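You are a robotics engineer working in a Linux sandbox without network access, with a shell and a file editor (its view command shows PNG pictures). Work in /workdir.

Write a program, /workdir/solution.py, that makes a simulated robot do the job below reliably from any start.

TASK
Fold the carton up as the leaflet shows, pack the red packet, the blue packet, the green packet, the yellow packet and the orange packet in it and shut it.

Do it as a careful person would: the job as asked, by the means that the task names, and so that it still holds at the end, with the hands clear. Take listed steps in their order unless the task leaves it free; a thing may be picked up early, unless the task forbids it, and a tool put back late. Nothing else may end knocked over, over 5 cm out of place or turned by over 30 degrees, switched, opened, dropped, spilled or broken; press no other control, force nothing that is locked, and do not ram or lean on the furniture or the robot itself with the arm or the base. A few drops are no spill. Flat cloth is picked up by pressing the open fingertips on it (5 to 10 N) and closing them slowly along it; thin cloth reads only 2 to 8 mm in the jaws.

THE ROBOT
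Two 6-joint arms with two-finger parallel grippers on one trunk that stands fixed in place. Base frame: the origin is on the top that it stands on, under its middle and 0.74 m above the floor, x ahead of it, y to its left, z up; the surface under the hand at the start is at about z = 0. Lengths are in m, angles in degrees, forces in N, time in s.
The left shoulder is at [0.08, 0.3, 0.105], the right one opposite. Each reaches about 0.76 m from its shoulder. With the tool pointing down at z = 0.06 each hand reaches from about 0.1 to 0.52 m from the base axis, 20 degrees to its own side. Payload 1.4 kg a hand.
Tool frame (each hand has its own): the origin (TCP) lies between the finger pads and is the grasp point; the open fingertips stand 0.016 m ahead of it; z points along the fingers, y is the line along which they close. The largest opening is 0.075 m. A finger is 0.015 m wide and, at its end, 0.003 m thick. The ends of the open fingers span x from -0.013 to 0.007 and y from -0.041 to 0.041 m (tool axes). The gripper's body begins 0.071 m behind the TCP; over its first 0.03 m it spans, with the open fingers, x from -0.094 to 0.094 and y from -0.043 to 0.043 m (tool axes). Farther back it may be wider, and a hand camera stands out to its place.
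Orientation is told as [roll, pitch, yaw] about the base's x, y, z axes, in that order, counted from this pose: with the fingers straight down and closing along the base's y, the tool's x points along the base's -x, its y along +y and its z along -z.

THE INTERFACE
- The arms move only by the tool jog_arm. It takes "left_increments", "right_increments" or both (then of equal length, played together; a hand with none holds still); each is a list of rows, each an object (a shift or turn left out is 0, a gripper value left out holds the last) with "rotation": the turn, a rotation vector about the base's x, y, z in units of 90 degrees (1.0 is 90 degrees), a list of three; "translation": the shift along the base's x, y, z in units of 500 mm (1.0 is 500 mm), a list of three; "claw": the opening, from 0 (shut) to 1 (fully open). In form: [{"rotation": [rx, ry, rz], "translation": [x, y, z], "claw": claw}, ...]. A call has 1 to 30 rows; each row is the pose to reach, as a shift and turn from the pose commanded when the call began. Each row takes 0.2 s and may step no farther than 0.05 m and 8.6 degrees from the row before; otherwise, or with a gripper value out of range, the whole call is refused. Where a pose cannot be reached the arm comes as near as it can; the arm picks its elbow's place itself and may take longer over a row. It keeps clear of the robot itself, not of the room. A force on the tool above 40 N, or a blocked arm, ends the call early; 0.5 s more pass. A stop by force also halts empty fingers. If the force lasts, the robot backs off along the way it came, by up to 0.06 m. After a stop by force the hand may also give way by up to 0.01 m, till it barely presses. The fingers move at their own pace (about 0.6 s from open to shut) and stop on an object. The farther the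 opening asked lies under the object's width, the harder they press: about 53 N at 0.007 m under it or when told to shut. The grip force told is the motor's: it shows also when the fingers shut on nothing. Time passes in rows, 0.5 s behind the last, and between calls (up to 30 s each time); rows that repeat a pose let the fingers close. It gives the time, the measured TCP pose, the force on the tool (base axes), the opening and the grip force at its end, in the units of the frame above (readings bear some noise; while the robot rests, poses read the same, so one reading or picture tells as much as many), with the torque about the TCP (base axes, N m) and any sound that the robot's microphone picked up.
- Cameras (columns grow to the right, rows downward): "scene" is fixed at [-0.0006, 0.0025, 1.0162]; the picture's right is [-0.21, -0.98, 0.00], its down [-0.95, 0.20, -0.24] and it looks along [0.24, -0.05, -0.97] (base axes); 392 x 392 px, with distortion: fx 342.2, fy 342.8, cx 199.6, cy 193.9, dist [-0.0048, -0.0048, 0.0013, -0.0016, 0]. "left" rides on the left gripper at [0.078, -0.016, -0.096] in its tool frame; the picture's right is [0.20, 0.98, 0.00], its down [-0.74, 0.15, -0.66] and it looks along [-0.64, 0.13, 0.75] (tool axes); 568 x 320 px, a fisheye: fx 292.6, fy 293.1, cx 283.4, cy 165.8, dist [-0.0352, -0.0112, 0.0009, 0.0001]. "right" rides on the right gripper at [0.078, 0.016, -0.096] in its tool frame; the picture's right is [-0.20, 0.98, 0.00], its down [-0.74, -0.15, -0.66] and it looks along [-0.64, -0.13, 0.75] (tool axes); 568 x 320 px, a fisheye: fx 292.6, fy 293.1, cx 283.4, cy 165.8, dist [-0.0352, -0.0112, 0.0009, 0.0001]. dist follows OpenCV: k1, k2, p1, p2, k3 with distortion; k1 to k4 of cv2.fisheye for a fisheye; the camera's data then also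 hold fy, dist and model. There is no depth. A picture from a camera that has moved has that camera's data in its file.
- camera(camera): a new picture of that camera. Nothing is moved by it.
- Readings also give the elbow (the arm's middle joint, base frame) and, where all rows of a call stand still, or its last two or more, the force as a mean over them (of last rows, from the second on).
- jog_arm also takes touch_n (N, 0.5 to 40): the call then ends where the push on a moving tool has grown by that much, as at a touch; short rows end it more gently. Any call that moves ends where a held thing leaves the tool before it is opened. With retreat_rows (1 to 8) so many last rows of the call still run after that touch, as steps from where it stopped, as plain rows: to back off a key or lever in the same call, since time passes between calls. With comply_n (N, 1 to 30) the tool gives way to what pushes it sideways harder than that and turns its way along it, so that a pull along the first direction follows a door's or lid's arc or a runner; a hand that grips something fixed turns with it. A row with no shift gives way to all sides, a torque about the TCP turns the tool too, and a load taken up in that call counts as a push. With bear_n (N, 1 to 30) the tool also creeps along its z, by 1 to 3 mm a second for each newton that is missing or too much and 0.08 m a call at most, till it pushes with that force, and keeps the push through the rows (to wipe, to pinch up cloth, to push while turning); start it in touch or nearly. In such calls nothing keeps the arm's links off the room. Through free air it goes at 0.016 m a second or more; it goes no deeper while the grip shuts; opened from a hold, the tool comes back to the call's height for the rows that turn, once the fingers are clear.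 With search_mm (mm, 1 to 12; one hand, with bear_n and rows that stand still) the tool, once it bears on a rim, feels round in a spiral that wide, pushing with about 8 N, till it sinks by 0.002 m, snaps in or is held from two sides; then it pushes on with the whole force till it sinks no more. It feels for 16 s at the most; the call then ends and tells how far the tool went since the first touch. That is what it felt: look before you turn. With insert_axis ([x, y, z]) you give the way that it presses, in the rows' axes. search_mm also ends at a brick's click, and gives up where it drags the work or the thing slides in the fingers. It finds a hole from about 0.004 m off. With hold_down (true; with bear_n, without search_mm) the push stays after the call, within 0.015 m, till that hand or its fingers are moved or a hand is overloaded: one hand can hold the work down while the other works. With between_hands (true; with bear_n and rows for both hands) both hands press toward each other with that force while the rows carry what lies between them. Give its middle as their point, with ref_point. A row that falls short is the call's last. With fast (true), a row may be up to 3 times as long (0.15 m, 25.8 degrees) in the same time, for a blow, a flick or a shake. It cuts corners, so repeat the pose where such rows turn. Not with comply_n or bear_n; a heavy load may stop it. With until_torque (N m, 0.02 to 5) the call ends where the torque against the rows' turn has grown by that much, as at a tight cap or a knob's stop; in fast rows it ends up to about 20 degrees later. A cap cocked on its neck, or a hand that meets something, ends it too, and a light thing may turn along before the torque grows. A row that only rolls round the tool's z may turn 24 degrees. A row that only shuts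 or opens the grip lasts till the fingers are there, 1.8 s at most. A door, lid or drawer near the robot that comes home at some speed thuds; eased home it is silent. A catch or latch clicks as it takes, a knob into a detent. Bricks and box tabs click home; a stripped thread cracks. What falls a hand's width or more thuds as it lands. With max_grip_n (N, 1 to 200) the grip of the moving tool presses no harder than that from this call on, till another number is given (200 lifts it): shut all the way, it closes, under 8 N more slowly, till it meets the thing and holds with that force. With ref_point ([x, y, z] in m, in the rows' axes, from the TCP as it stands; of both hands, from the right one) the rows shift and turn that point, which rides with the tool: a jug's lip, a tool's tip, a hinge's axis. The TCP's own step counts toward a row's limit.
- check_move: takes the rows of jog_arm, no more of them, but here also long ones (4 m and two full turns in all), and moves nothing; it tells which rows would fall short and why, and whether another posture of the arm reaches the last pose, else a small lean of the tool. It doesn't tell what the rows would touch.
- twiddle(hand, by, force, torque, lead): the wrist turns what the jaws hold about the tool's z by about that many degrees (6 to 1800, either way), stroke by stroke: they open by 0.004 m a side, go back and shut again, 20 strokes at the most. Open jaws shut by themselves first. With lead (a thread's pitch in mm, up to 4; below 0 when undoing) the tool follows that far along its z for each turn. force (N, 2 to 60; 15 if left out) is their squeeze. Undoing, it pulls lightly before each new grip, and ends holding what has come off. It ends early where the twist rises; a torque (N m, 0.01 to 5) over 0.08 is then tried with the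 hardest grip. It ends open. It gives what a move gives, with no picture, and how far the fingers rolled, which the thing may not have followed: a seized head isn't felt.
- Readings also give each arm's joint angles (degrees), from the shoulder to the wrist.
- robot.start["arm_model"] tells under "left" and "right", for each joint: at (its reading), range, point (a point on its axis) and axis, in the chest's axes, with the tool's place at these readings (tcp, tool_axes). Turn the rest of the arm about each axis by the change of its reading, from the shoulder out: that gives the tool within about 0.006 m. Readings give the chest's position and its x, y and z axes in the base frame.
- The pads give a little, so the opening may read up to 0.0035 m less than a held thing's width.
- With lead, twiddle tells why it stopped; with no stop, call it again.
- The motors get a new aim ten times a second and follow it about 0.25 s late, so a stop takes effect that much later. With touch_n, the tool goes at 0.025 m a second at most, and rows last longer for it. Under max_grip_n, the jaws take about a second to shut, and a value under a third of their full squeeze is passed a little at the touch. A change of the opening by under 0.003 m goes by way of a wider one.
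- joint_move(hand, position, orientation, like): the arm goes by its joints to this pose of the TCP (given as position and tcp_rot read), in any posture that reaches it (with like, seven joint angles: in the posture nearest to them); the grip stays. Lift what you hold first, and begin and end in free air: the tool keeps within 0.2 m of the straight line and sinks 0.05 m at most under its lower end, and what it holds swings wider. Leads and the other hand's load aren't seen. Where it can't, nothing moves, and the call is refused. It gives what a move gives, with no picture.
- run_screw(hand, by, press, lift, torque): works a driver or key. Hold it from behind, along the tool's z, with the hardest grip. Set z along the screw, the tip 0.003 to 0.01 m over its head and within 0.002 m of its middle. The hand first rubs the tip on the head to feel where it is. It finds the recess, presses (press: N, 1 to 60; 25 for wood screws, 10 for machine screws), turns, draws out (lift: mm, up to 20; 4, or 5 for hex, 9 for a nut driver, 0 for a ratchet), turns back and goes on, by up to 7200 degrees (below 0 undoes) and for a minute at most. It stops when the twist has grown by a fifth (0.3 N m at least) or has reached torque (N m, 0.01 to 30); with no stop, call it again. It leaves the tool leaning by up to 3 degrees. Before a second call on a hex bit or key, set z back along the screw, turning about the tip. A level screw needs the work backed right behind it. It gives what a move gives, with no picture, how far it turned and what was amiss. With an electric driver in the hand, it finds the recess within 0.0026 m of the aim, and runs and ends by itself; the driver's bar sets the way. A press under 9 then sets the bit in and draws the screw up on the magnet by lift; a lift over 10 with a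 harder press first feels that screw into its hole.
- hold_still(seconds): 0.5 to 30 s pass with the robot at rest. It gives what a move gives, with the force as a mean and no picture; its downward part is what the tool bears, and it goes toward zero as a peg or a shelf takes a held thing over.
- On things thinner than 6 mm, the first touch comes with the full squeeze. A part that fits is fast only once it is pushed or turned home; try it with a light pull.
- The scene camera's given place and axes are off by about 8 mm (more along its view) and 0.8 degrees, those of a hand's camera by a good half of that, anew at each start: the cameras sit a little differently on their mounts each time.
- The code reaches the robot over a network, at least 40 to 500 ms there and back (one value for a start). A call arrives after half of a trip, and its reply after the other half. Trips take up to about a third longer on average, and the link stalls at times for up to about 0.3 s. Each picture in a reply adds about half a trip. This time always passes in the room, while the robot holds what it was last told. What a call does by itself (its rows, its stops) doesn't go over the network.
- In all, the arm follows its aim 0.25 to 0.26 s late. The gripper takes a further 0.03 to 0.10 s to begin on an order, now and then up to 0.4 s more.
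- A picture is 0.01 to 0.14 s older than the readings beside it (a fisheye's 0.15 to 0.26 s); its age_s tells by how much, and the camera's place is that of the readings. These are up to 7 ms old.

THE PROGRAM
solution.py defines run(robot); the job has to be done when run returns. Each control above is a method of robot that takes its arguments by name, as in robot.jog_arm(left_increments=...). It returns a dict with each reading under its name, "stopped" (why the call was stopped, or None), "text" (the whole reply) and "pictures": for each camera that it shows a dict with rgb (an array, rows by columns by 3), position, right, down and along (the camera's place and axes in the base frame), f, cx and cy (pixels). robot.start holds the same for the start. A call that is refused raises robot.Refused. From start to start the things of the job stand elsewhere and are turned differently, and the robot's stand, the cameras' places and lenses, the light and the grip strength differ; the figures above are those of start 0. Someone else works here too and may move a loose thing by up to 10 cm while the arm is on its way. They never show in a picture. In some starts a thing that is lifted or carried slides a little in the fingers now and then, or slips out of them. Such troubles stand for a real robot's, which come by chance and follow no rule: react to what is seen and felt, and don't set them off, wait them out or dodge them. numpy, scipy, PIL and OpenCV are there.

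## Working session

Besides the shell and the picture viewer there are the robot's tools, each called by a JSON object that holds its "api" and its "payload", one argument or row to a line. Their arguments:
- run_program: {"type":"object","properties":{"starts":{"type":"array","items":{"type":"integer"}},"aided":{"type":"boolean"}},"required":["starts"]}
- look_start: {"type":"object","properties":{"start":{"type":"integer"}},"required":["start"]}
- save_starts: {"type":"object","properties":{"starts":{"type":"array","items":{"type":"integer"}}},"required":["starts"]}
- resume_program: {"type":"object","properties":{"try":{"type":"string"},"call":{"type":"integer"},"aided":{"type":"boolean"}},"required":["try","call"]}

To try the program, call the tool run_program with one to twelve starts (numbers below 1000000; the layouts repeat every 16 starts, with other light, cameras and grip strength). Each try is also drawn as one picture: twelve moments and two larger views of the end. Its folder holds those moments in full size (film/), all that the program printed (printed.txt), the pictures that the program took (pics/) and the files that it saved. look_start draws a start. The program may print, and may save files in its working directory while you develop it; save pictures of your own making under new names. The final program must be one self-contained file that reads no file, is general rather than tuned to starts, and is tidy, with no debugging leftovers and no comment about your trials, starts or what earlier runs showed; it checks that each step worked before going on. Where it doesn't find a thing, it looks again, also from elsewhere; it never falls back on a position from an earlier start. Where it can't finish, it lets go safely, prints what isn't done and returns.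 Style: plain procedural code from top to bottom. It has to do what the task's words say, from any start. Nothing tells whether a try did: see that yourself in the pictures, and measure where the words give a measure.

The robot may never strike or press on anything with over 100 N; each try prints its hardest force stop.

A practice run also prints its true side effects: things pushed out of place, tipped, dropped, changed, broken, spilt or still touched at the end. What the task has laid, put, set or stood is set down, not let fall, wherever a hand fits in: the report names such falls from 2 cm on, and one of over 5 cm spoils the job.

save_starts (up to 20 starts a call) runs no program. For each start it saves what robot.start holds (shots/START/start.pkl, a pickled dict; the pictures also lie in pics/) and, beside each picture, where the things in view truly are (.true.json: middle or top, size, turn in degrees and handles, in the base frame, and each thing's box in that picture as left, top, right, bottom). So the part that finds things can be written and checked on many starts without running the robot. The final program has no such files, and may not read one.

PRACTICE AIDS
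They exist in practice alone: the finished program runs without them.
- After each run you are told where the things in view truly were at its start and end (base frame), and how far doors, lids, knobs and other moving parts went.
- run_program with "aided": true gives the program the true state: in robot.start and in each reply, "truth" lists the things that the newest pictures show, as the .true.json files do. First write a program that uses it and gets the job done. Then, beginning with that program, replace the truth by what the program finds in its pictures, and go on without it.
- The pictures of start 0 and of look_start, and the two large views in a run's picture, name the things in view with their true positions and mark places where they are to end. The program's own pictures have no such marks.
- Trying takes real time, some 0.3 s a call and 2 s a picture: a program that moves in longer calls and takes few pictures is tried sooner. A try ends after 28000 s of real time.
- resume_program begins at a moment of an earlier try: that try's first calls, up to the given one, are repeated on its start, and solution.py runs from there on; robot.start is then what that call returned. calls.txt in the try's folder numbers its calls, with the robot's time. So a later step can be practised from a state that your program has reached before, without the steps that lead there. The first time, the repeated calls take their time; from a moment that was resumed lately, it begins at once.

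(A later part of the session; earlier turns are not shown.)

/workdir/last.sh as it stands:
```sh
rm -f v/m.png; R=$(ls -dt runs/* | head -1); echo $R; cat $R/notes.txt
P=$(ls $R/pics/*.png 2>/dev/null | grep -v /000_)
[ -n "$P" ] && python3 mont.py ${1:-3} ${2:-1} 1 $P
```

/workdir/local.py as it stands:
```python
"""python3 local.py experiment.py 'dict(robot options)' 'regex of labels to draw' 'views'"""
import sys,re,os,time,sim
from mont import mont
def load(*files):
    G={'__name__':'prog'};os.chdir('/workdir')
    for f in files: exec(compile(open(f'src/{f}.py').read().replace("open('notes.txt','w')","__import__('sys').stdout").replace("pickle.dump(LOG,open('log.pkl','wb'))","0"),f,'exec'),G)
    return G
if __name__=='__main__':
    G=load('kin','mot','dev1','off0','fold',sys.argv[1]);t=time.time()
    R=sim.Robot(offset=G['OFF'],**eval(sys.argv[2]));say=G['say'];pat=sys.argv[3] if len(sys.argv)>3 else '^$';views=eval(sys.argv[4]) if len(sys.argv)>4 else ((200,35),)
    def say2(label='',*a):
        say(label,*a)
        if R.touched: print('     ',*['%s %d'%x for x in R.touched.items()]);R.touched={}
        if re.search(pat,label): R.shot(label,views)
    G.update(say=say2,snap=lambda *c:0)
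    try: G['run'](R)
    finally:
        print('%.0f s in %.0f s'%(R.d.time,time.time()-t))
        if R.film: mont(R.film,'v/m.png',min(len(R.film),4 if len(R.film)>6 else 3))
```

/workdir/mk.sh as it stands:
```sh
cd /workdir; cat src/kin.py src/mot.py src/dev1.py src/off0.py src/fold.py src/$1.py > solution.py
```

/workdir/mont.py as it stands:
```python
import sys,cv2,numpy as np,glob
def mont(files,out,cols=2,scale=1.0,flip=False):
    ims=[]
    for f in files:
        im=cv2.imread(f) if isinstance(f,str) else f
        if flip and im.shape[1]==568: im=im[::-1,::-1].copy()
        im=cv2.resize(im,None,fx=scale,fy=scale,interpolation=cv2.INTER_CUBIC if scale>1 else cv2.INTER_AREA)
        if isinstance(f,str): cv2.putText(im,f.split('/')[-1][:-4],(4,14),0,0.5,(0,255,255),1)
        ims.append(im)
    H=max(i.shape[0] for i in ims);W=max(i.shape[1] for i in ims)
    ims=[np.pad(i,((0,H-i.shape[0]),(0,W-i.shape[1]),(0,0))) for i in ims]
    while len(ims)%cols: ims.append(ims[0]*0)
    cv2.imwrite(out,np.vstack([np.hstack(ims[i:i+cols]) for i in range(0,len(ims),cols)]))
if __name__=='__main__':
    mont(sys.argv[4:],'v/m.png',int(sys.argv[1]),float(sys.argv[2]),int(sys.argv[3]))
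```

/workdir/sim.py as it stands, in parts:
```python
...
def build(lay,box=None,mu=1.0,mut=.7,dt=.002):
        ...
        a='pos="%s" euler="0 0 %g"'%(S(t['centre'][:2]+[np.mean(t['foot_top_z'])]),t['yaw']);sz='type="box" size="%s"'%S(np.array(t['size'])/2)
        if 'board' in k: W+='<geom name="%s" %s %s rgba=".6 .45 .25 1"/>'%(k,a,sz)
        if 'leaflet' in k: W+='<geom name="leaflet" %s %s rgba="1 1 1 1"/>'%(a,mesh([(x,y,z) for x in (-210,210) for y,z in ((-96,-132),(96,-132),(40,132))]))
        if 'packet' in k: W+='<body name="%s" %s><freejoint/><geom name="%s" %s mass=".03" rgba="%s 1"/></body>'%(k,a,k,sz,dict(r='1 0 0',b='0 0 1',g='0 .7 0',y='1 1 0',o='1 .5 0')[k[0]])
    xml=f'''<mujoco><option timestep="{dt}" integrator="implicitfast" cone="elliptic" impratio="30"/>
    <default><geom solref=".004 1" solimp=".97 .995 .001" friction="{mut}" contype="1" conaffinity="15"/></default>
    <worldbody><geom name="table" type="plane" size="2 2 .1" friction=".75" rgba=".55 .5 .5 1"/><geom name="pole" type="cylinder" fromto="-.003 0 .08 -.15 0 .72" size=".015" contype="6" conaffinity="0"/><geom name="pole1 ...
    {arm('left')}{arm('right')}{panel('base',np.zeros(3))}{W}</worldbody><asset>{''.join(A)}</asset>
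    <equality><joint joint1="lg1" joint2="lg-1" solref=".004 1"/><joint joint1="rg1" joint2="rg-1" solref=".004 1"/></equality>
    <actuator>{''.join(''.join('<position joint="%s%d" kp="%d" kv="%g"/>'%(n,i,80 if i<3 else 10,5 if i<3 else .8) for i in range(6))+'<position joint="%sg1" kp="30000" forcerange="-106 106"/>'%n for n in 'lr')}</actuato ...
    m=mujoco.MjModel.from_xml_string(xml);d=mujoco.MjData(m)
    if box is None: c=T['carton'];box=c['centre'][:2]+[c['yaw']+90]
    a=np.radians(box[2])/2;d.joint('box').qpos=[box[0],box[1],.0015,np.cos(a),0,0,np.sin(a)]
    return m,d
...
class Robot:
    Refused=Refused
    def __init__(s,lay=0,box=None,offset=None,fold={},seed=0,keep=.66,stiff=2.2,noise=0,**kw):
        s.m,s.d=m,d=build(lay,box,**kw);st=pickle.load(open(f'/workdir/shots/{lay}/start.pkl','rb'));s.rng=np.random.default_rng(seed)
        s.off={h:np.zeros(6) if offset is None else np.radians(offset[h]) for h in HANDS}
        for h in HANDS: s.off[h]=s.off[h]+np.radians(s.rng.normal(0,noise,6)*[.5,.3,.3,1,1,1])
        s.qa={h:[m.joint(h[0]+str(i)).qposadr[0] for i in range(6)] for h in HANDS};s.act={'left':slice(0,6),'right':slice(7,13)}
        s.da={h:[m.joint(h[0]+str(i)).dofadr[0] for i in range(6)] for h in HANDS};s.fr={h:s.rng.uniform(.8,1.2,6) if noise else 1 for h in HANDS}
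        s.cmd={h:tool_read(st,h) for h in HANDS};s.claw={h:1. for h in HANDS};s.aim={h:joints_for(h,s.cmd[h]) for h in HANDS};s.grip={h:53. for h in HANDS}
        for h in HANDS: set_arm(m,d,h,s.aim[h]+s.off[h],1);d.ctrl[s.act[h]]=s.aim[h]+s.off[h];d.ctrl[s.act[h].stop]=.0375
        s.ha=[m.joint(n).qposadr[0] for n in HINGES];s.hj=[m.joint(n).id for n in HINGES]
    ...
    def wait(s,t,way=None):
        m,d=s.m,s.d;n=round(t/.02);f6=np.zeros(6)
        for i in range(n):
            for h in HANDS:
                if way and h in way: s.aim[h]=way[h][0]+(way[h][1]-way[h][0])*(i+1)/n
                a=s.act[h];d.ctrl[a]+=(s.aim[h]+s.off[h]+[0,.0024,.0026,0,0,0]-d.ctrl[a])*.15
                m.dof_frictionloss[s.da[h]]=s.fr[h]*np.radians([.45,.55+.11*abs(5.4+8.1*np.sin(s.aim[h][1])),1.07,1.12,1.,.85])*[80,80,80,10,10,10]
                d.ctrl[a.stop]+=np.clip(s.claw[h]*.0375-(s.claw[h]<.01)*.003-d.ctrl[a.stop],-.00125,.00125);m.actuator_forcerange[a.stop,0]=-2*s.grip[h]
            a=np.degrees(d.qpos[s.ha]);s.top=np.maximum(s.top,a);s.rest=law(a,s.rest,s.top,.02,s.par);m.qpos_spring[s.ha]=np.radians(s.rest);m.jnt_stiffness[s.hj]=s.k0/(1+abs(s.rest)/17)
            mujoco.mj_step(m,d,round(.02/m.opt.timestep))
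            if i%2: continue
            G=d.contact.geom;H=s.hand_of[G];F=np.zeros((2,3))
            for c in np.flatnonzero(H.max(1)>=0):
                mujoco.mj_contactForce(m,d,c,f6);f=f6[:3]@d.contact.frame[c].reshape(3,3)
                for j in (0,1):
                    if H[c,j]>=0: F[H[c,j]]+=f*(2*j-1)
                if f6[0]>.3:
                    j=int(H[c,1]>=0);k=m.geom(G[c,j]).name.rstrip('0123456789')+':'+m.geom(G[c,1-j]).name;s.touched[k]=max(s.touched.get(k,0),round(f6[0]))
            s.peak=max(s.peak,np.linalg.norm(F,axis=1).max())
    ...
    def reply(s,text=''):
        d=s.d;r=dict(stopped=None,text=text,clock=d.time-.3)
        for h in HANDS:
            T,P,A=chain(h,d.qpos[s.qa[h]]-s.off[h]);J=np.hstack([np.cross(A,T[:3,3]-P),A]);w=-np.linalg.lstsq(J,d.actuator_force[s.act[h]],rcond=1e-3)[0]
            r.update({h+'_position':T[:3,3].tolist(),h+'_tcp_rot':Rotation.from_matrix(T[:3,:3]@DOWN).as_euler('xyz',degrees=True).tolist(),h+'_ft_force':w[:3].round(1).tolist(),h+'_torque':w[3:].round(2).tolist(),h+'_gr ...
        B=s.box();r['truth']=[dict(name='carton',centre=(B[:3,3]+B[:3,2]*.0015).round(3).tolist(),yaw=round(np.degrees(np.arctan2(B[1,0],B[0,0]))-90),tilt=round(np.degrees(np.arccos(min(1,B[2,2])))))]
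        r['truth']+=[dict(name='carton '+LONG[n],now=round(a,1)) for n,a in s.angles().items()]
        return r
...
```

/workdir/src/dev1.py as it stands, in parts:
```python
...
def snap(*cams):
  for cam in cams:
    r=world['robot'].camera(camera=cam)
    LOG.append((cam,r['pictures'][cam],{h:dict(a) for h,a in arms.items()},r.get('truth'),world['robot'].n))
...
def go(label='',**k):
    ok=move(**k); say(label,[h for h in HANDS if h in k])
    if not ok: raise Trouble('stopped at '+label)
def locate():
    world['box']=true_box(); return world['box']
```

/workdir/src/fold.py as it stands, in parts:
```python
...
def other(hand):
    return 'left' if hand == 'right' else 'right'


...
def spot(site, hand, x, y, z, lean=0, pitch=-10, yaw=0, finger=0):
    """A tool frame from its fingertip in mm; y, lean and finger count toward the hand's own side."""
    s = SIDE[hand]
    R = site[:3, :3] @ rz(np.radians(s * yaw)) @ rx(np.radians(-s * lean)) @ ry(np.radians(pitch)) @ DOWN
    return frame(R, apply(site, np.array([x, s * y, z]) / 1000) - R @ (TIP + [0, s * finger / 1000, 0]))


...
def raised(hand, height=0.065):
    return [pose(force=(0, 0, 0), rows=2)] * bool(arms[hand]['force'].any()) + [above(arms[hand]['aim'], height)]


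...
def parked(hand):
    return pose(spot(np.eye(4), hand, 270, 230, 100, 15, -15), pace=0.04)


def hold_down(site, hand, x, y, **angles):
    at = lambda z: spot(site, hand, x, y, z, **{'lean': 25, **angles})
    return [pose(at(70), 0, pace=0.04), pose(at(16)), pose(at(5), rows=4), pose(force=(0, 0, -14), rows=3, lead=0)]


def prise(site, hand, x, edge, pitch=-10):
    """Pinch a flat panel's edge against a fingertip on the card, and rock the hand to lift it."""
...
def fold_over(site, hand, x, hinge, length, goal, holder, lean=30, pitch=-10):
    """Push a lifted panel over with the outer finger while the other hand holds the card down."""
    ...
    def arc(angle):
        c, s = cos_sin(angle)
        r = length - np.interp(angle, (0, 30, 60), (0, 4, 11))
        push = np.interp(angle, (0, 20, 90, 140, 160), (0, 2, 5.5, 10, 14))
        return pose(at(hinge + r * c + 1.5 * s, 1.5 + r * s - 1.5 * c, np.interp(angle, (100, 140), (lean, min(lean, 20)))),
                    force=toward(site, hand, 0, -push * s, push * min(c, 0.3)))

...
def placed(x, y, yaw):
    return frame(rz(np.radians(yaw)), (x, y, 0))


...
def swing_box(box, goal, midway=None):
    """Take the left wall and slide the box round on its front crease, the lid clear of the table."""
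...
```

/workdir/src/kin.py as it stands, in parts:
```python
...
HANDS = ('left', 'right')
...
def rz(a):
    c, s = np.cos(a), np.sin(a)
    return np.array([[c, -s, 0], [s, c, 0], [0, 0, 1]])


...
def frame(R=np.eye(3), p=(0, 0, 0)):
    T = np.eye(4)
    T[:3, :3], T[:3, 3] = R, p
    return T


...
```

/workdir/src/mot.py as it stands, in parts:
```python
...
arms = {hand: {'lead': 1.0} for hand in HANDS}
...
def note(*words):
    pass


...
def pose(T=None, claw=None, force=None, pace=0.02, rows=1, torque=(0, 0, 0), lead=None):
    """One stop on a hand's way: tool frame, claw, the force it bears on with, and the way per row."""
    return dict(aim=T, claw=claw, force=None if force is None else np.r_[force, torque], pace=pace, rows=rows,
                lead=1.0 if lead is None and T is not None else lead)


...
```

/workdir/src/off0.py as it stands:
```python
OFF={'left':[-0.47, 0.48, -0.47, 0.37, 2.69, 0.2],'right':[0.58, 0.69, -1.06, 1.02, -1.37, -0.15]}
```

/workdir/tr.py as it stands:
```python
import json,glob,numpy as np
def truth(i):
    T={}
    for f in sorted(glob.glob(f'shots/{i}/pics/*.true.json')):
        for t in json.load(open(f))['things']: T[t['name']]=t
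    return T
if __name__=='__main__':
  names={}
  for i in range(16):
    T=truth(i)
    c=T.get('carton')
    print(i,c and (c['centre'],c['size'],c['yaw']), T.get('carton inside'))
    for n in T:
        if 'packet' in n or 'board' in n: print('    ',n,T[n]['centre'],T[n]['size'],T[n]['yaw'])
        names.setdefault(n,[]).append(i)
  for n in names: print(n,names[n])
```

{"api": "resume_program", "payload": {
  "try": "038_start0",
  "call": 139,
  "aided": true
}}

```text
start 0: the program ran to its end; ended at 377 s after 15 calls; force stops 0; side effects: spares box front is still touched; spares box inner is still touched; picture: runs/040_start0/film.png
truly, at the start (base frame, m): carton middle [0.17, -0.045, 0.002], turned -119.0 degrees; red packet middle [0.272, 0.208, 0.019], turned 167.0 degrees; carton inside top [0.172, -0.046, 0.003], turned -119.0 degrees; blue packet middle [0.343, 0.248, 0.018], turned 167.0 degrees; green packet middle [0.297, 0.315, 0.019], turned 167.0 degrees; yellow packet middle [0.265, -0.42, 0.018], turned 93.0 degrees; orange packet middle [0.343, -0.375, 0.018], turned 93.0 degrees; left order board middle [0.314, 0.255, 0.005], turned 77.0 degrees; carton lid flap middle [0.391, -0.169, 0.002], turned to 0.0 degrees (shut 90.0, open 0.0); right order board middle [0.304, -0.398, 0.005], turned 3.0 degrees; carton right lid wing middle [0.271, -0.226, 0.002], turned to 0.0 degrees (shut 90.0, open 0.0); carton lid middle [0.322, -0.13, 0.002], turned to -0.0 degrees (shut 90.0, open 0.0); carton right back ear middle [0.19, -0.192, 0.002], turned to 0.0 degrees (shut 90.0, open 0.0); carton back wall middle [0.248, -0.089, 0.002], turned to -0.0 degrees (shut 90.0, open 0.0); carton left lid wing middle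 [0.377, -0.036, 0.002], turned to 0.0 degrees (shut 90.0, open 0.0); orange t-shirt middle [0.411, 0.579, 0.035], its own corners (two of the hem, then the upper outer ends) [[0.383, 0.545, 0.006], [0.394, 0.603, 0.005], [0.379, 0.665, 0.005], [0.448, 0.531, 0.005]], the middle of its top edge [0.427, 0.635, 0.026], 20% lying open
truly, at the end (base frame, m): carton middle [0.23, -0.019, 0.002], turned 179.0 degrees; red packet middle [0.272, 0.208, 0.019], turned 167.0 degrees; carton inside top [0.23, -0.02, 0.003], turned 179.0 degrees; blue packet middle [0.343, 0.248, 0.018], turned 167.0 degrees; green packet middle [0.297, 0.315, 0.019], turned 167.0 degrees; yellow packet middle [0.265, -0.44, 0.018], turned 94.0 degrees; orange packet middle [0.342, -0.395, 0.018], turned 94.0 degrees; carton left front ear middle [0.3, 0.044, 0.025], turned to 89.2 degrees (shut 90.0, open 0.0); carton inner wall middle [0.231, 0.029, 0.034], turned to 72.7 degrees (shut 90.0, open 0.0); carton wall top middle [0.231, 0.048, 0.048], turned to 65.8 degrees (shut 90.0, open 0.0); carton front wall middle [0.231, 0.05, 0.024], turned to 85.6 degrees (shut 90.0, open 0.0); carton left side middle [0.328, -0.02, 0.024], turned to 88.0 degrees (shut 90.0, open 0.0); carton right front ear middle [0.162, 0.046, 0.025], turned to 89.2 degrees (shut 90.0, open 0.0); carton left back ear middle [0.302, -0.084, 0.025], turned to 87.2 degrees (shut 90.0, open 0.0); carton lid flap middle [0.228, -0.272, 0.002], turned to 0.1 degrees (shut 90.0, open 0.0); carton lid middle [0.229, -0.192, 0.002], turned to -0.0 degrees (shut 90.0, open 0.0)
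truly, parts that move: carton lid flap turns from 90 (shut) to 0 (open) degrees: 0 at the start, 0 to 0.1 on the way, 0.1 at the end; carton right lid wing turns from 90 (shut) to 0 (open) degrees: 0 at the start, 0 to 0 on the way, 0 at the end; carton lid turns from 90 (shut) to 0 (open) degrees: -0 at the start, -0 to 0.1 on the way, -0 at the end; carton right back ear turns from 90 (shut) to 0 (open) degrees: 0 at the start, 0 to 87.8 on the way, 87.6 at the end; carton back wall turns from 90 (shut) to 0 (open) degrees: -0 at the start, -0 to 1.2 on the way, 0.8 at the end; carton left lid wing turns from 90 (shut) to 0 (open) degrees: 0 at the start, 0 to 0.1 on the way, 0.1 at the end; carton left side turns from 90 (shut) to 0 (open) degrees: 84.2 at the start, 83.6 to 90.6 on the way, 88 at the end; carton left back ear turns from 90 (shut) to 0 (open) degrees: 88 at the start, 87.2 to 88 on the way, 87.2 at the end
```

```bash
cd /workdir && sh last.sh 1
```

```text
runs/040_start0
3 a box=232,-26,2,269,0 B=1 F=88 I=56 LB=88 LF=90 LS=90 RB=88 RF=90 RS=91 T=97 | l -56,51,25 e4,2,3 f-3,-2,0 w22 | r 203,39,100 e0,-3,0 f-1,-3,-3 w0
4 lean box=233,-33,2,268,1 F=90 I=67 LS=89 T=91 | l -59,49,24 e9,2,4 f-5,-2,4 w24
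5 grip box=233,-36,3,268,1 F=91 I=110 LB=87 LF=91 RF=91 T=69 | l -64,49,27 e7,2,7 f-3,-1,4 w14
   ! 6 jog_arm stopped in row 4 (left hand): the held thing left the tool; the commanded pose is now the measured one
7 rock box=231,-33,2,268,0 I=102 LS=88 T=70 | l -62,51,27 e7,2,5 f0,0,1 w14
12.8
8 rock box=231,-34,2,269,0 F=90 I=110 LF=90 RF=90 | l -63,53,26 e6,3,4 f5,2,5 w9
8.2
9 rock box=232,-34,4,269,2 I=109 T=71 | l -64,52,26 e5,3,4 f5,2,5 w9
30.8
10 rest
11 open box=230,-29,2,269,0 F=89 I=101 T=72 | l -61,53,23 e3,2,1 f3,2,4 w12
12 open box=230,-28,2,269,0 I=99 T=73 | l -61,52,23 e2,1,1 f4,2,2 w13
13 open box=230,-27,2,269,0 I=93 T=75 | l -60,52,22 e2,1,0 f4,2,2 w15
14 open box=230,-24,2,269,0 F=88 I=84 LF=89 RF=89 T=72 | l -57,52,22 e2,1,0 f3,2,2 w23
15 open box=230,-19,2,269,0 F=86 I=73 T=66 | l -52,51,23 e5,0,1 f-3,-2,0 w38
TROUBLE the left arm does not reach there[-57.8  43.5 -34.8  92.7  19.2 -57. ]
```

```bash
cd /workdir && cat > src/e13.py <<'E'
def main():
    box=locate();site=box@frame(rz(np.pi/2));arms['left']['claw']=.04
    at = lambda y, z, lean=0: spot(site, 'left', 52, y, z, lean, -10)
    go('a',left=pose(at(63,25),.04,(0,0,-5),rows=2),right=[pose(spot(site,'right',-10,20,80,50,-5)),pose(spot(site,'right',-10,-15,35,50,-5))],options={'max_grip_n':12})
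    snap('right')
    go('down',left=pose(force=(0,0,-22),rows=3,lead=0))
    snap('right')
    for w in (10,11,12,13): go('open',left=pose(at(63,20),w/75,(0,0,-3),rows=2));snap('right')
E
sh mk.sh e13
```

```text
(no output)
```

{"api": "resume_program", "payload": {
  "try": "040_start0",
  "call": 149,
  "aided": true
}}

```text
start 0: the program ran to its end; ended at 385 s after 14 calls; force stops 0; side effects: spares box is still touched; picture: runs/041_start0/film.png
truly, at the start (base frame, m): carton middle [0.17, -0.045, 0.002], turned -119.0 degrees; red packet middle [0.272, 0.208, 0.019], turned 167.0 degrees; carton inside top [0.172, -0.046, 0.003], turned -119.0 degrees; blue packet middle [0.343, 0.248, 0.018], turned 167.0 degrees; green packet middle [0.297, 0.315, 0.019], turned 167.0 degrees; yellow packet middle [0.265, -0.42, 0.018], turned 93.0 degrees; orange packet middle [0.343, -0.375, 0.018], turned 93.0 degrees; left order board middle [0.314, 0.255, 0.005], turned 77.0 degrees; carton lid flap middle [0.391, -0.169, 0.002], turned to 0.0 degrees (shut 90.0, open 0.0); right order board middle [0.304, -0.398, 0.005], turned 3.0 degrees; carton right lid wing middle [0.271, -0.226, 0.002], turned to 0.0 degrees (shut 90.0, open 0.0); carton lid middle [0.322, -0.13, 0.002], turned to -0.0 degrees (shut 90.0, open 0.0); carton right back ear middle [0.19, -0.192, 0.002], turned to 0.0 degrees (shut 90.0, open 0.0); carton back wall middle [0.248, -0.089, 0.002], turned to -0.0 degrees (shut 90.0, open 0.0); carton left lid wing middle [0.377, -0.036, 0.002], turned to 0.0 degrees (shut 90.0, open 0.0); orange t-shirt middle [0.411, 0.579, 0.035], its own corners (two of the hem, then the upper outer ends) [[0.383, 0.545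, 0.006], [0.394, 0.603, 0.005], [0.379, 0.665, 0.005], [0.448, 0.531, 0.005]], the middle of its top edge [0.427, 0.635, 0.026], 20% lying open
truly, at the end (base frame, m): carton middle [0.234, -0.028, 0.002], turned 179.0 degrees; red packet middle [0.272, 0.208, 0.019], turned 167.0 degrees; carton inside top [0.234, -0.029, 0.003], turned 179.0 degrees; blue packet middle [0.343, 0.248, 0.018], turned 167.0 degrees; green packet middle [0.297, 0.315, 0.019], turned 167.0 degrees; yellow packet middle [0.265, -0.44, 0.018], turned 94.0 degrees; orange packet middle [0.342, -0.395, 0.018], turned 94.0 degrees; carton front wall middle [0.235, 0.039, 0.024], turned to 89.4 degrees (shut 90.0, open 0.0); carton inner wall middle [0.235, 0.032, 0.026], turned to 98.7 degrees (shut 90.0, open 0.0); carton wall top middle [0.235, 0.036, 0.047], turned to 80.2 degrees (shut 90.0, open 0.0); carton left side middle [0.331, -0.029, 0.024], turned to 88.8 degrees (shut 90.0, open 0.0); carton right back ear middle [0.162, -0.091, 0.024], turned to 87.2 degrees (shut 90.0, open 0.0); carton right side middle [0.137, -0.026, 0.024], turned to 88.8 degrees (shut 90.0, open 0.0); carton back wall middle [0.233, -0.117, 0.002], turned to 0.0 degrees (shut 90.0, open 0.0); carton right front ear middle [0.166, 0.037, 0.025], turned to 89.6 degrees (shut 90.0, open 0.0); carton left back ear middle [0.305, -0.093, 0.024], turned to 87.2 degrees (shut 90.0, open 0.0)
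truly, parts that move: carton lid flap turns from 90 (shut) to 0 (open) degrees: 0 at the start, 0 to 0 on the way, 0 at the end; carton right lid wing turns from 90 (shut) to 0 (open) degrees: 0 at the start, 0 to 0 on the way, 0 at the end; carton lid turns from 90 (shut) to 0 (open) degrees: -0 at the start, -0 to 0.1 on the way, -0 at the end; carton right back ear turns from 90 (shut) to 0 (open) degrees: 0 at the start, 0 to 87.6 on the way, 87.2 at the end; carton back wall turns from 90 (shut) to 0 (open) degrees: -0 at the start, -0.4 to 0.8 on the way, 0 at the end; carton left lid wing turns from 90 (shut) to 0 (open) degrees: 0 at the start, 0 to 0.1 on the way, 0.1 at the end; carton wall top turns from 90 (shut) to 0 (open) degrees: 97.6 at the start, 68.6 to 97.6 on the way, 80.2 at the end; carton front wall turns from 90 (shut) to 0 (open) degrees: 88.6 at the start, 88.5 to 90.6 on the way, 89.4 at the end
```

```bash
cd /workdir && sh last.sh 2
```

```text
runs/041_start0
3 a box=232,-34,2,269,0 F=90 I=108 LB=87 LS=88 RB=87 RS=88 T=72 | l -63,50,25 e0,-2,0 f-4,-2,5 w9 | r -13,-11,33 e2,-1,-2 f1,1,2 w0
   ! 5 jog_arm heard: click, click
5 down I=100 LS=89 RF=90 RS=89 T=80 | l -63,50,22 e0,-2,-3 f1,0,19 w9
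7 open box=234,-28,2,269,0 | l -62,43,5 e-5,-7,-15 f1,1,2 w9
9 open I=99 | l -62,44,5 e-5,-6,-15 f0,2,4 w11
11 open F=89 | l -62,45,5 e-5,-6,-15 f2,2,3 w12
13 open | l -62,44,5 e-5,-6,-15 f0,0,2 w12
```

View /workdir/v/m.png

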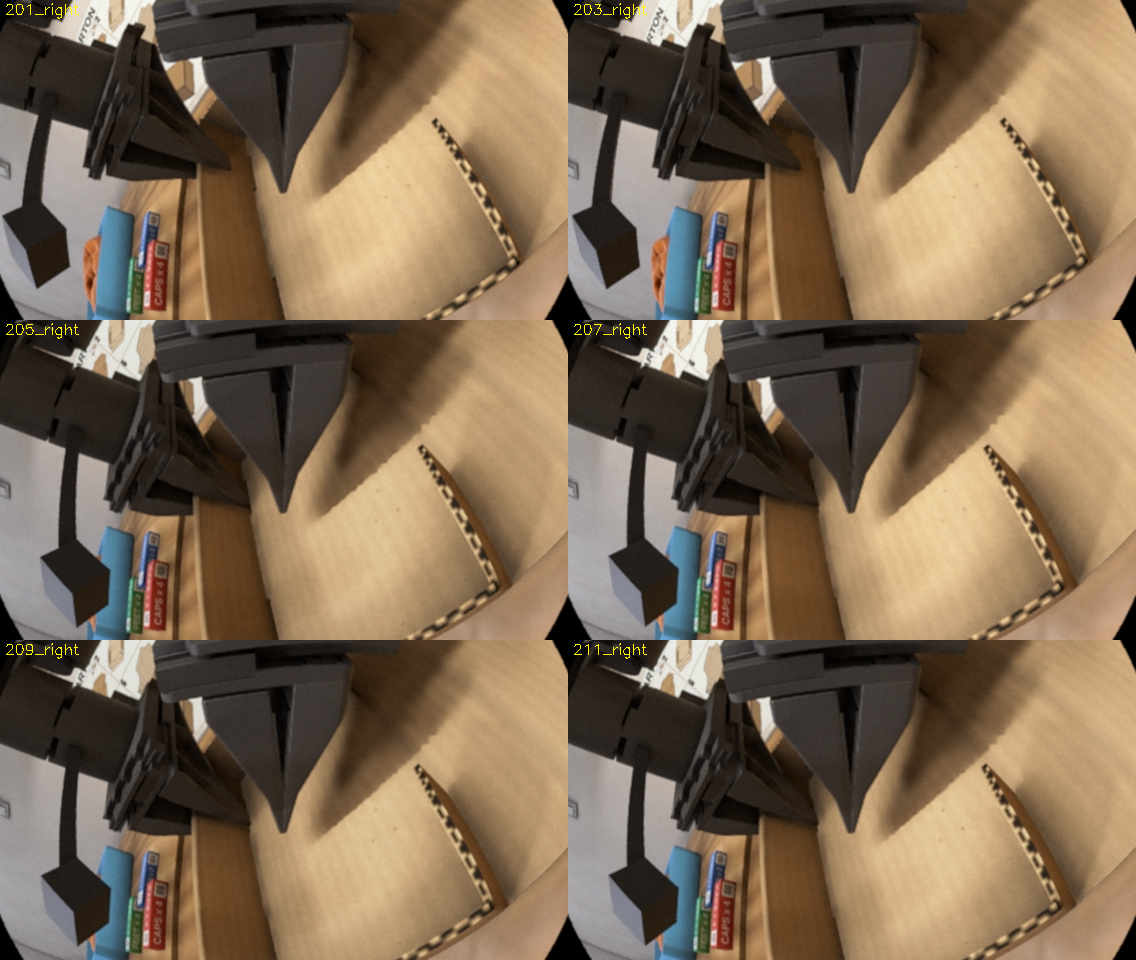

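```bash
cd /workdir && python3 - <<'E'
s=open('sim.py').read()
s=s.replace("""</equality>""","""<connect name="tab0" body1="I" body2="base" anchor="0 0 0" active="false"/></equality>""") if 0 else s
s=s.replace("""</equality>""","""<joint name="lockF" joint1="F" polycoef="1.565 0 0 0 0" active="false"/><joint name="lockT" joint1="T" polycoef="1.4 0 0 0 0" active="false"/><joint name="lockI" joint1="I" polycoef="1.73 0 0 0 0" active="false"/></equality>""")
s=s.replace("            mujoco.mj_step(m,d,round","            if a[6]>87 and a[7]>78 and a[7]+a[8]>176 and not d.eq_active[2]: d.eq_active[2:5]=1;s.sound='heard: click, click'\n            mujoco.mj_step(m,d,round")
s=s.replace("        d=s.d;r=dict(stopped=None,text=text,","        d=s.d;text+='\\n'*bool(s.sound)+s.sound;s.sound='';r=dict(stopped=None,text=text,").replace("    Refused=Refused\n","    Refused=Refused;sound=''\n")
open('sim.py','w').write(s)
s=open('src/fold.py').read()
s=s.replace("push = np.interp(angle, (0, 20, 90, 140, 160), (0, 2, 5.5, 10, 14))","push = np.interp(angle, (0, 20, 90, goal - 20, goal), (0, 2, 3, 5, 10))")
open('src/fold.py','w').write(s)
E
cat > src/e14.py <<'E'
def main():
    go(left=[pose(claw=.4,rows=2)]+raised('left'),right=raised('right',.08)+[pose(spot(np.eye(4),'right',330,300,130,0,-15))],options={'max_grip_n':200})
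    swing_box(locate(),placed(.14,-.03,0))
    for hand in HANDS:
        note(prise(locate(),hand,185,129.1)); go(**{hand:raised(hand)},options={'max_grip_n':200})
    for hand in HANDS:
        box=locate();fold_over(box,hand,185,91.9,37.2,172,hold_down(box,other(hand),170,45)); go(**{other(hand):raised(other(hand))})
    site=lambda:locate()@frame(rz(-np.pi/2))
    note(prise(site(),'left',-15,272.6)); go(left=raised('left'),options={'max_grip_n':200})
    fold_over(site(),'left',-15,234.6,38,172,hold_down(locate(),'right',150,40,lean=35),18,-22)
    go(right=raised('right')+[parked('right')],left=parked('left'));snap('left','right')
E
python3 local.py e14 "dict(box=(.231,-.014,-90),fold=dict(LS=86,RS=86,RF=88,RB=88,LF=88,LB=88,F=89,T=80,I=99))" | grep -v '^      .*\(base\|:L\) [0-9]*$'; sh mk.sh e14
```

```text
3  box=231,-14,1,-90,0 F=90 I=99 LB=88 LF=90 LS=89 RB=88 RF=90 RS=89 T=80 | l -312,166,99 e0,0,0 f0,0,0 w30 | r 286,99,130 e0,0,0 f-3,10,8 w75
4 take box=232,-14,1,-90,0 | l 0,97,21 e0,0,-1 f1,2,7 w3
      l_tip:LS 15 l_fin:LS 15
5 swing box=140,-28,3,0,1 B=1 | l 1,97,22 e1,1,0 f-8,10,-1 w3
      l_tip:LS 14 l_fin:LS 19
6 let go box=140,-28,1,0,0 B=0 | l 0,96,65 e0,0,0 f-2,-2,-7 w30
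      l_tip:LS 12 l_fin:LS 15
7 down | l 185,98,3 e0,0,1 f0,-1,20 w75 | r 130,-202,100 e0,0,0 f9,-4,6 w75
   ! 8 jog_arm PEAK 38 N
8 rock box=140,-26,2,0,0 LW=44 | l 185,91,16 e0,-2,-2 f-11,19,18 w62
      l_tip:table 20 l_tip:L 21 l_tip:LW 15
9 prised box=140,-26,1,0,0 LW=18 | l 185,94,35 e0,0,0 f11,-15,4 w75
True
10  | l 185,94,67 e0,0,2 f-3,0,-6 w75
11 down box=140,-26,2,0,0 | l 130,256,100 e0,0,0 f8,-4,5 w75 | r 185,-98,3 e0,0,1 f0,1,21 w75
12 rock box=141,-28,1,0,0 RW=43 | r 184,-91,16 e0,2,-2 f-10,-16,20 w61
      r_tip:table 13 r_tip:L 23 r_tip:RW 17
13 prised RW=17 | r 184,-94,35 e0,0,0 f10,12,3 w75
      r_tip:L 24 r_tip:RW 15
True
14  | r 184,-94,66 e0,0,1 f-2,0,-6 w75
15 beside | l 185,103,24 e0,0,0 f1,3,8 w75 | r 169,-46,5 e-1,-1,0 f0,0,14 w0
16 over LW=32 | l 186,90,35 e1,1,1 f1,3,-7 w75
      r_tip:L 19 l_tip:LW 4
17 over box=141,-28,2,0,0 LW=61 | l 186,74,43 e1,2,0 f-9,10,-2 w75
18 over box=141,-28,1,0,0 LW=172 | l 185,33,20 e0,2,1 f-2,5,17 w75
19 rest box=141,-28,2,0,0 LW=174
20 off LW=106 | l 185,45,78 e0,0,0 f-2,-2,-7 w75
21  box=141,-28,1,0,0 | r 170,-45,65 e0,0,0 f-1,2,-7 w0
22 beside box=141,-28,2,0,0 | l 169,46,5 e-1,1,0 f0,0,14 w0 | r 185,-103,24 e0,0,0 f0,-3,8 w75
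23 over box=140,-27,2,0,0 RW=23 | r 187,-95,34 e1,-4,0 f1,-4,-7 w75
      l_tip:L 21 r_tip:RW 3
24 over box=140,-26,1,0,0 RW=34 | r 187,-90,40 e1,-16,-3 f-9,-13,1 w75
      l_tip:L 21 r_tip:RW 9
25 over RW=174 | r 186,-20,23 e0,13,3 f1,0,16 w75
      l_tip:L 20 r_tip:RW 18
26 rest box=140,-27,1,0,0 RW=175
      l_tip:L 18 r_tip:RW 9
27 off box=140,-26,1,0,0 RW=106 | r 186,-47,78 e0,0,0 f-1,2,-7 w75
      l_tip:L 21 r_tip:RW 9
28  box=140,-25,1,0,0 | l 171,42,66 e0,0,1 f-2,-1,-7 w0
29 down | l 241,15,3 e0,0,1 f1,-1,20 w75 | r 130,-205,100 e0,0,0 f8,4,5 w75
   ! 30 jog_arm PEAK 40 N
30 rock box=142,-25,2,-1,0 P=42 | l 235,21,16 e-1,2,-2 f12,-12,26 w59
      l_tip:table 20 l_tip:L 29 l_tip:P 16
31 prised box=141,-24,1,-1,0 P=16 | l 239,18,35 e0,0,0 f-13,12,-3 w75
True
32  | l 239,18,66 e0,0,1 f-2,0,-7 w75
TROUBLE the left arm does not reach there[-36.7  61.7 -71.9 101.1 -28.1  51. ]
81 s in 19 s
```

```bash
cd /workdir && sed -i "s/lean=35),18,-22)/lean=35),15,-38)/" src/e14.py
python3 local.py e14 "dict(box=(.231,-.014,-90),fold=dict(LS=86,RS=86,RF=88,RB=88,LF=88,LB=88,F=89,T=80,I=99))" | tail -16; sh mk.sh e14; tail -1 runs/041_start0/calls.txt
```

```text
32  | l 239,18,66 e0,0,1 f-2,0,-7 w75
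33 beside box=141,-25,2,-1,0 | l 244,17,14 e1,1,0 f2,1,7 w75 | r 149,-41,5 e-1,-2,0 f0,-2,15 w0
      r_tip:L 23
34 over box=142,-25,2,-1,0 P=27 | l 233,14,29 e5,-2,3 f18,-6,1 w75
      r_tip:L 27 l_tip:table 5 l_tip:P 7
35 over box=142,-26,1,-1,0 P=16 | l 203,17,35 e-7,0,0 f16,-6,2 w75
      l_tip:P 5 r_tip:L 27
36 over | l 156,27,19 e-15,10,3 f13,-1,18 w75
      r_tip:L 25 l_tip:L 19
37 rest
      l_tip:L 19 r_tip:L 20
38 off | l 186,17,75 e0,0,0 f-16,5,-4 w75
      l_tip:L 19 r_tip:L 25
39  box=142,-27,1,-1,0 | l 123,259,100 e0,0,0 f9,-2,5 w75 | r 132,-201,100 e0,0,0 f1,4,-7 w0
      r_tip:L 25
100 s in 20 s
163 384.8 s camera
```

{"api": "resume_program", "payload": {
  "try": "041_start0",
  "call": 163,
  "aided": true
}}

```text
start 0: the program ran to its end; ended at 473 s after 28 calls; force stops 1, the hardest at 40 N; side effects: none; picture: runs/042_start0/film.png
truly, at the start (base frame, m): carton middle [0.17, -0.045, 0.002], turned -119.0 degrees; red packet middle [0.272, 0.208, 0.019], turned 167.0 degrees; carton inside top [0.172, -0.046, 0.003], turned -119.0 degrees; blue packet middle [0.343, 0.248, 0.018], turned 167.0 degrees; green packet middle [0.297, 0.315, 0.019], turned 167.0 degrees; yellow packet middle [0.265, -0.42, 0.018], turned 93.0 degrees; orange packet middle [0.343, -0.375, 0.018], turned 93.0 degrees; left order board middle [0.314, 0.255, 0.005], turned 77.0 degrees; carton lid flap middle [0.391, -0.169, 0.002], turned to 0.0 degrees (shut 90.0, open 0.0); right order board middle [0.304, -0.398, 0.005], turned 3.0 degrees; carton right lid wing middle [0.271, -0.226, 0.002], turned to 0.0 degrees (shut 90.0, open 0.0); carton lid middle [0.322, -0.13, 0.002], turned to -0.0 degrees (shut 90.0, open 0.0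); carton right back ear middle [0.19, -0.192, 0.002], turned to 0.0 degrees (shut 90.0, open 0.0); carton back wall middle [0.248, -0.089, 0.002], turned to -0.0 degrees (shut 90.0, open 0.0); carton left lid wing middle [0.377, -0.036, 0.002], turned to 0.0 degrees (shut 90.0, open 0.0); orange t-shirt middle [0.411, 0.579, 0.035], its own corners (two of the hem, then the upper outer ends) [[0.383, 0.545, 0.006], [0.394, 0.603, 0.005], [0.379, 0.665, 0.005], [0.448, 0.531, 0.005]], the middle of its top edge [0.427, 0.635, 0.026], 20% lying open
truly, at the end (base frame, m): carton middle [0.146, -0.028, 0.002], turned -90.0 degrees; red packet middle [0.272, 0.208, 0.019], turned 167.0 degrees; carton inside top [0.148, -0.028, 0.003], turned -90.0 degrees; blue packet middle [0.343, 0.248, 0.018], turned 167.0 degrees; green packet middle [0.297, 0.315, 0.019], turned 167.0 degrees; orange packet middle [0.342, -0.395, 0.018], turned 94.0 degrees; carton lid middle [0.32, -0.027, 0.002], turned to 0.0 degrees (shut 90.0, open 0.0); carton left lid wing middle [0.322, 0.078, 0.012], turned to 39.4 degrees (shut 90.0, open 0.0); carton right lid wing middle [0.323, -0.132, 0.012], turned to 39.3 degrees (shut 90.0, open 0.0); carton back wall middle [0.236, -0.027, 0.002], turned to -0.1 degrees (shut 90.0, open 0.0); carton lid flap middle [0.399, -0.027, 0.002], turned to 0.4 degrees (shut 90.0, open 0.0); carton left back ear middle [0.211, 0.044, 0.024], turned to 87.1 degrees (shut 90.0, open 0.0); carton right back ear middle [0.211, -0.099, 0.025], turned to 87.1 degrees (shut 90.0, open 0.0); carton left side middle [0.146, 0.069, 0.024], turned to 89.2 degrees (shut 90.0, open 0.0); carton right side middle [0.147, -0.125, 0.024], turned to 88.8 degrees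 (shut 90.0, open 0.0); carton inner wall middle [0.087, -0.028, 0.026], turned to 98.7 degrees (shut 90.0, open 0.0)
truly, parts that move: carton lid flap turns from 90 (shut) to 0 (open) degrees: 0 at the start, 0 to 0.4 on the way, 0.4 at the end; carton right lid wing turns from 90 (shut) to 0 (open) degrees: 0 at the start, 0 to 70.8 on the way, 39.3 at the end; carton lid turns from 90 (shut) to 0 (open) degrees: -0 at the start, -0 to 0.1 on the way, 0 at the end; carton right back ear turns from 90 (shut) to 0 (open) degrees: 0 at the start, 0 to 87.3 on the way, 87.1 at the end; carton back wall turns from 90 (shut) to 0 (open) degrees: -0 at the start, -1.9 to -0 on the way, -0.1 at the end; carton left lid wing turns from 90 (shut) to 0 (open) degrees: 0 at the start, 0 to 70.9 on the way, 39.4 at the end; carton left front ear turns from 90 (shut) to 0 (open) degrees: 89.6 at the start, 89.6 to 90 on the way, 89.6 at the end; carton wall top turns from 90 (shut) to 0 (open) degrees: 70.7 at the start, 70.7 to 80.5 on the way, 80.2 at the end
```

```bash
cd /workdir && sh last.sh 2
```

```text
runs/042_start0
3  box=233,-30,2,269,0 F=89 I=99 LB=87 LS=89 RB=87 RF=90 RS=89 T=80 | l -67,46,63 e-3,1,-2 f-1,1,-3 w30 | r 266,103,128 e-2,1,-2 f0,-4,-3 w0
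4 take box=234,-31,2,269,0 | l -1,96,19 e0,-1,-3 f-3,-1,2 w2
5 swing box=145,-27,4,0,2 B=-2 | l -3,93,24 e2,-2,2 f-2,3,0 w2
6 let go box=145,-27,2,0,0 B=0 | l -5,97,65 e0,2,0 f-1,-1,-2 w30
7 down | l 184,100,0 e-1,2,-1 f1,-1,16 w75 | r 123,-204,100 e-2,-1,0 f3,-2,2 w0
8 rock box=145,-24,2,0,0 LW=15 | l 183,82,9 e-2,-9,-9 f-2,3,19 w46
9 prised | l 186,94,37 e1,1,2 f4,-4,0 w75
False
10  | l 186,93,66 e1,0,1 f0,0,-2 w75
11 down | l 126,257,101 e1,3,1 f2,-1,2 w75 | r 183,-99,1 e-2,-1,0 f1,3,18 w75
12 rock box=145,-27,2,0,0 RW=43 | r 181,-86,13 e-4,5,-5 f-2,-5,20 w60
13 prised RW=17 | r 186,-95,36 e1,-1,1 f4,4,1 w75
True
14  | r 187,-93,67 e2,0,2 f0,-1,-2 w75
15 beside | l 185,104,24 e0,0,0 f0,0,2 w75 | r 168,-47,4 e-2,-2,-1 f1,1,10 w0
16 over LW=25 | l 183,92,33 e-2,2,-2 f-2,1,-4 w75
17 over LW=34 | l 183,86,35 e-2,14,-8 f-3,9,-1 w75
18 over LW=71 | l 177,57,10 e-8,26,-10 f0,6,17 w75
19 rest
20 off box=146,-30,2,0,0 LW=39 | l 181,58,72 e-3,9,-6 f1,-1,-1 w75
21  | r 174,-41,70 e5,1,5 f-1,0,-2 w0
22 beside | l 169,50,3 e-1,5,-2 f0,-2,10 w0 | r 183,-105,22 e-2,-1,-2 f0,-4,5 w75
23 over RW=21 | r 185,-91,33 e0,-1,-2 f0,-2,-4 w75
24 over RW=32 | r 185,-85,37 e0,-13,-6 f-4,-9,-1 w75
25 over RW=71 | r 179,-55,11 e-6,-24,-9 f2,-5,18 w75
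26 rest
   ! 27 jog_arm stops so far: 1, the hardest at 40 N
   ! 27 jog_arm stopped in row 7 (left hand): the force on the tool passed its limit at 40 N (the readings are from after the stop); the commanded pose is now the measured one
   ! 28 joint_move stops so far: 1, the hardest at 40 N
28 off box=146,-28,2,0,0 RW=39 | r 184,-56,74 e0,0,0 f0,0,-1 w75
TROUBLE stopped at off
```

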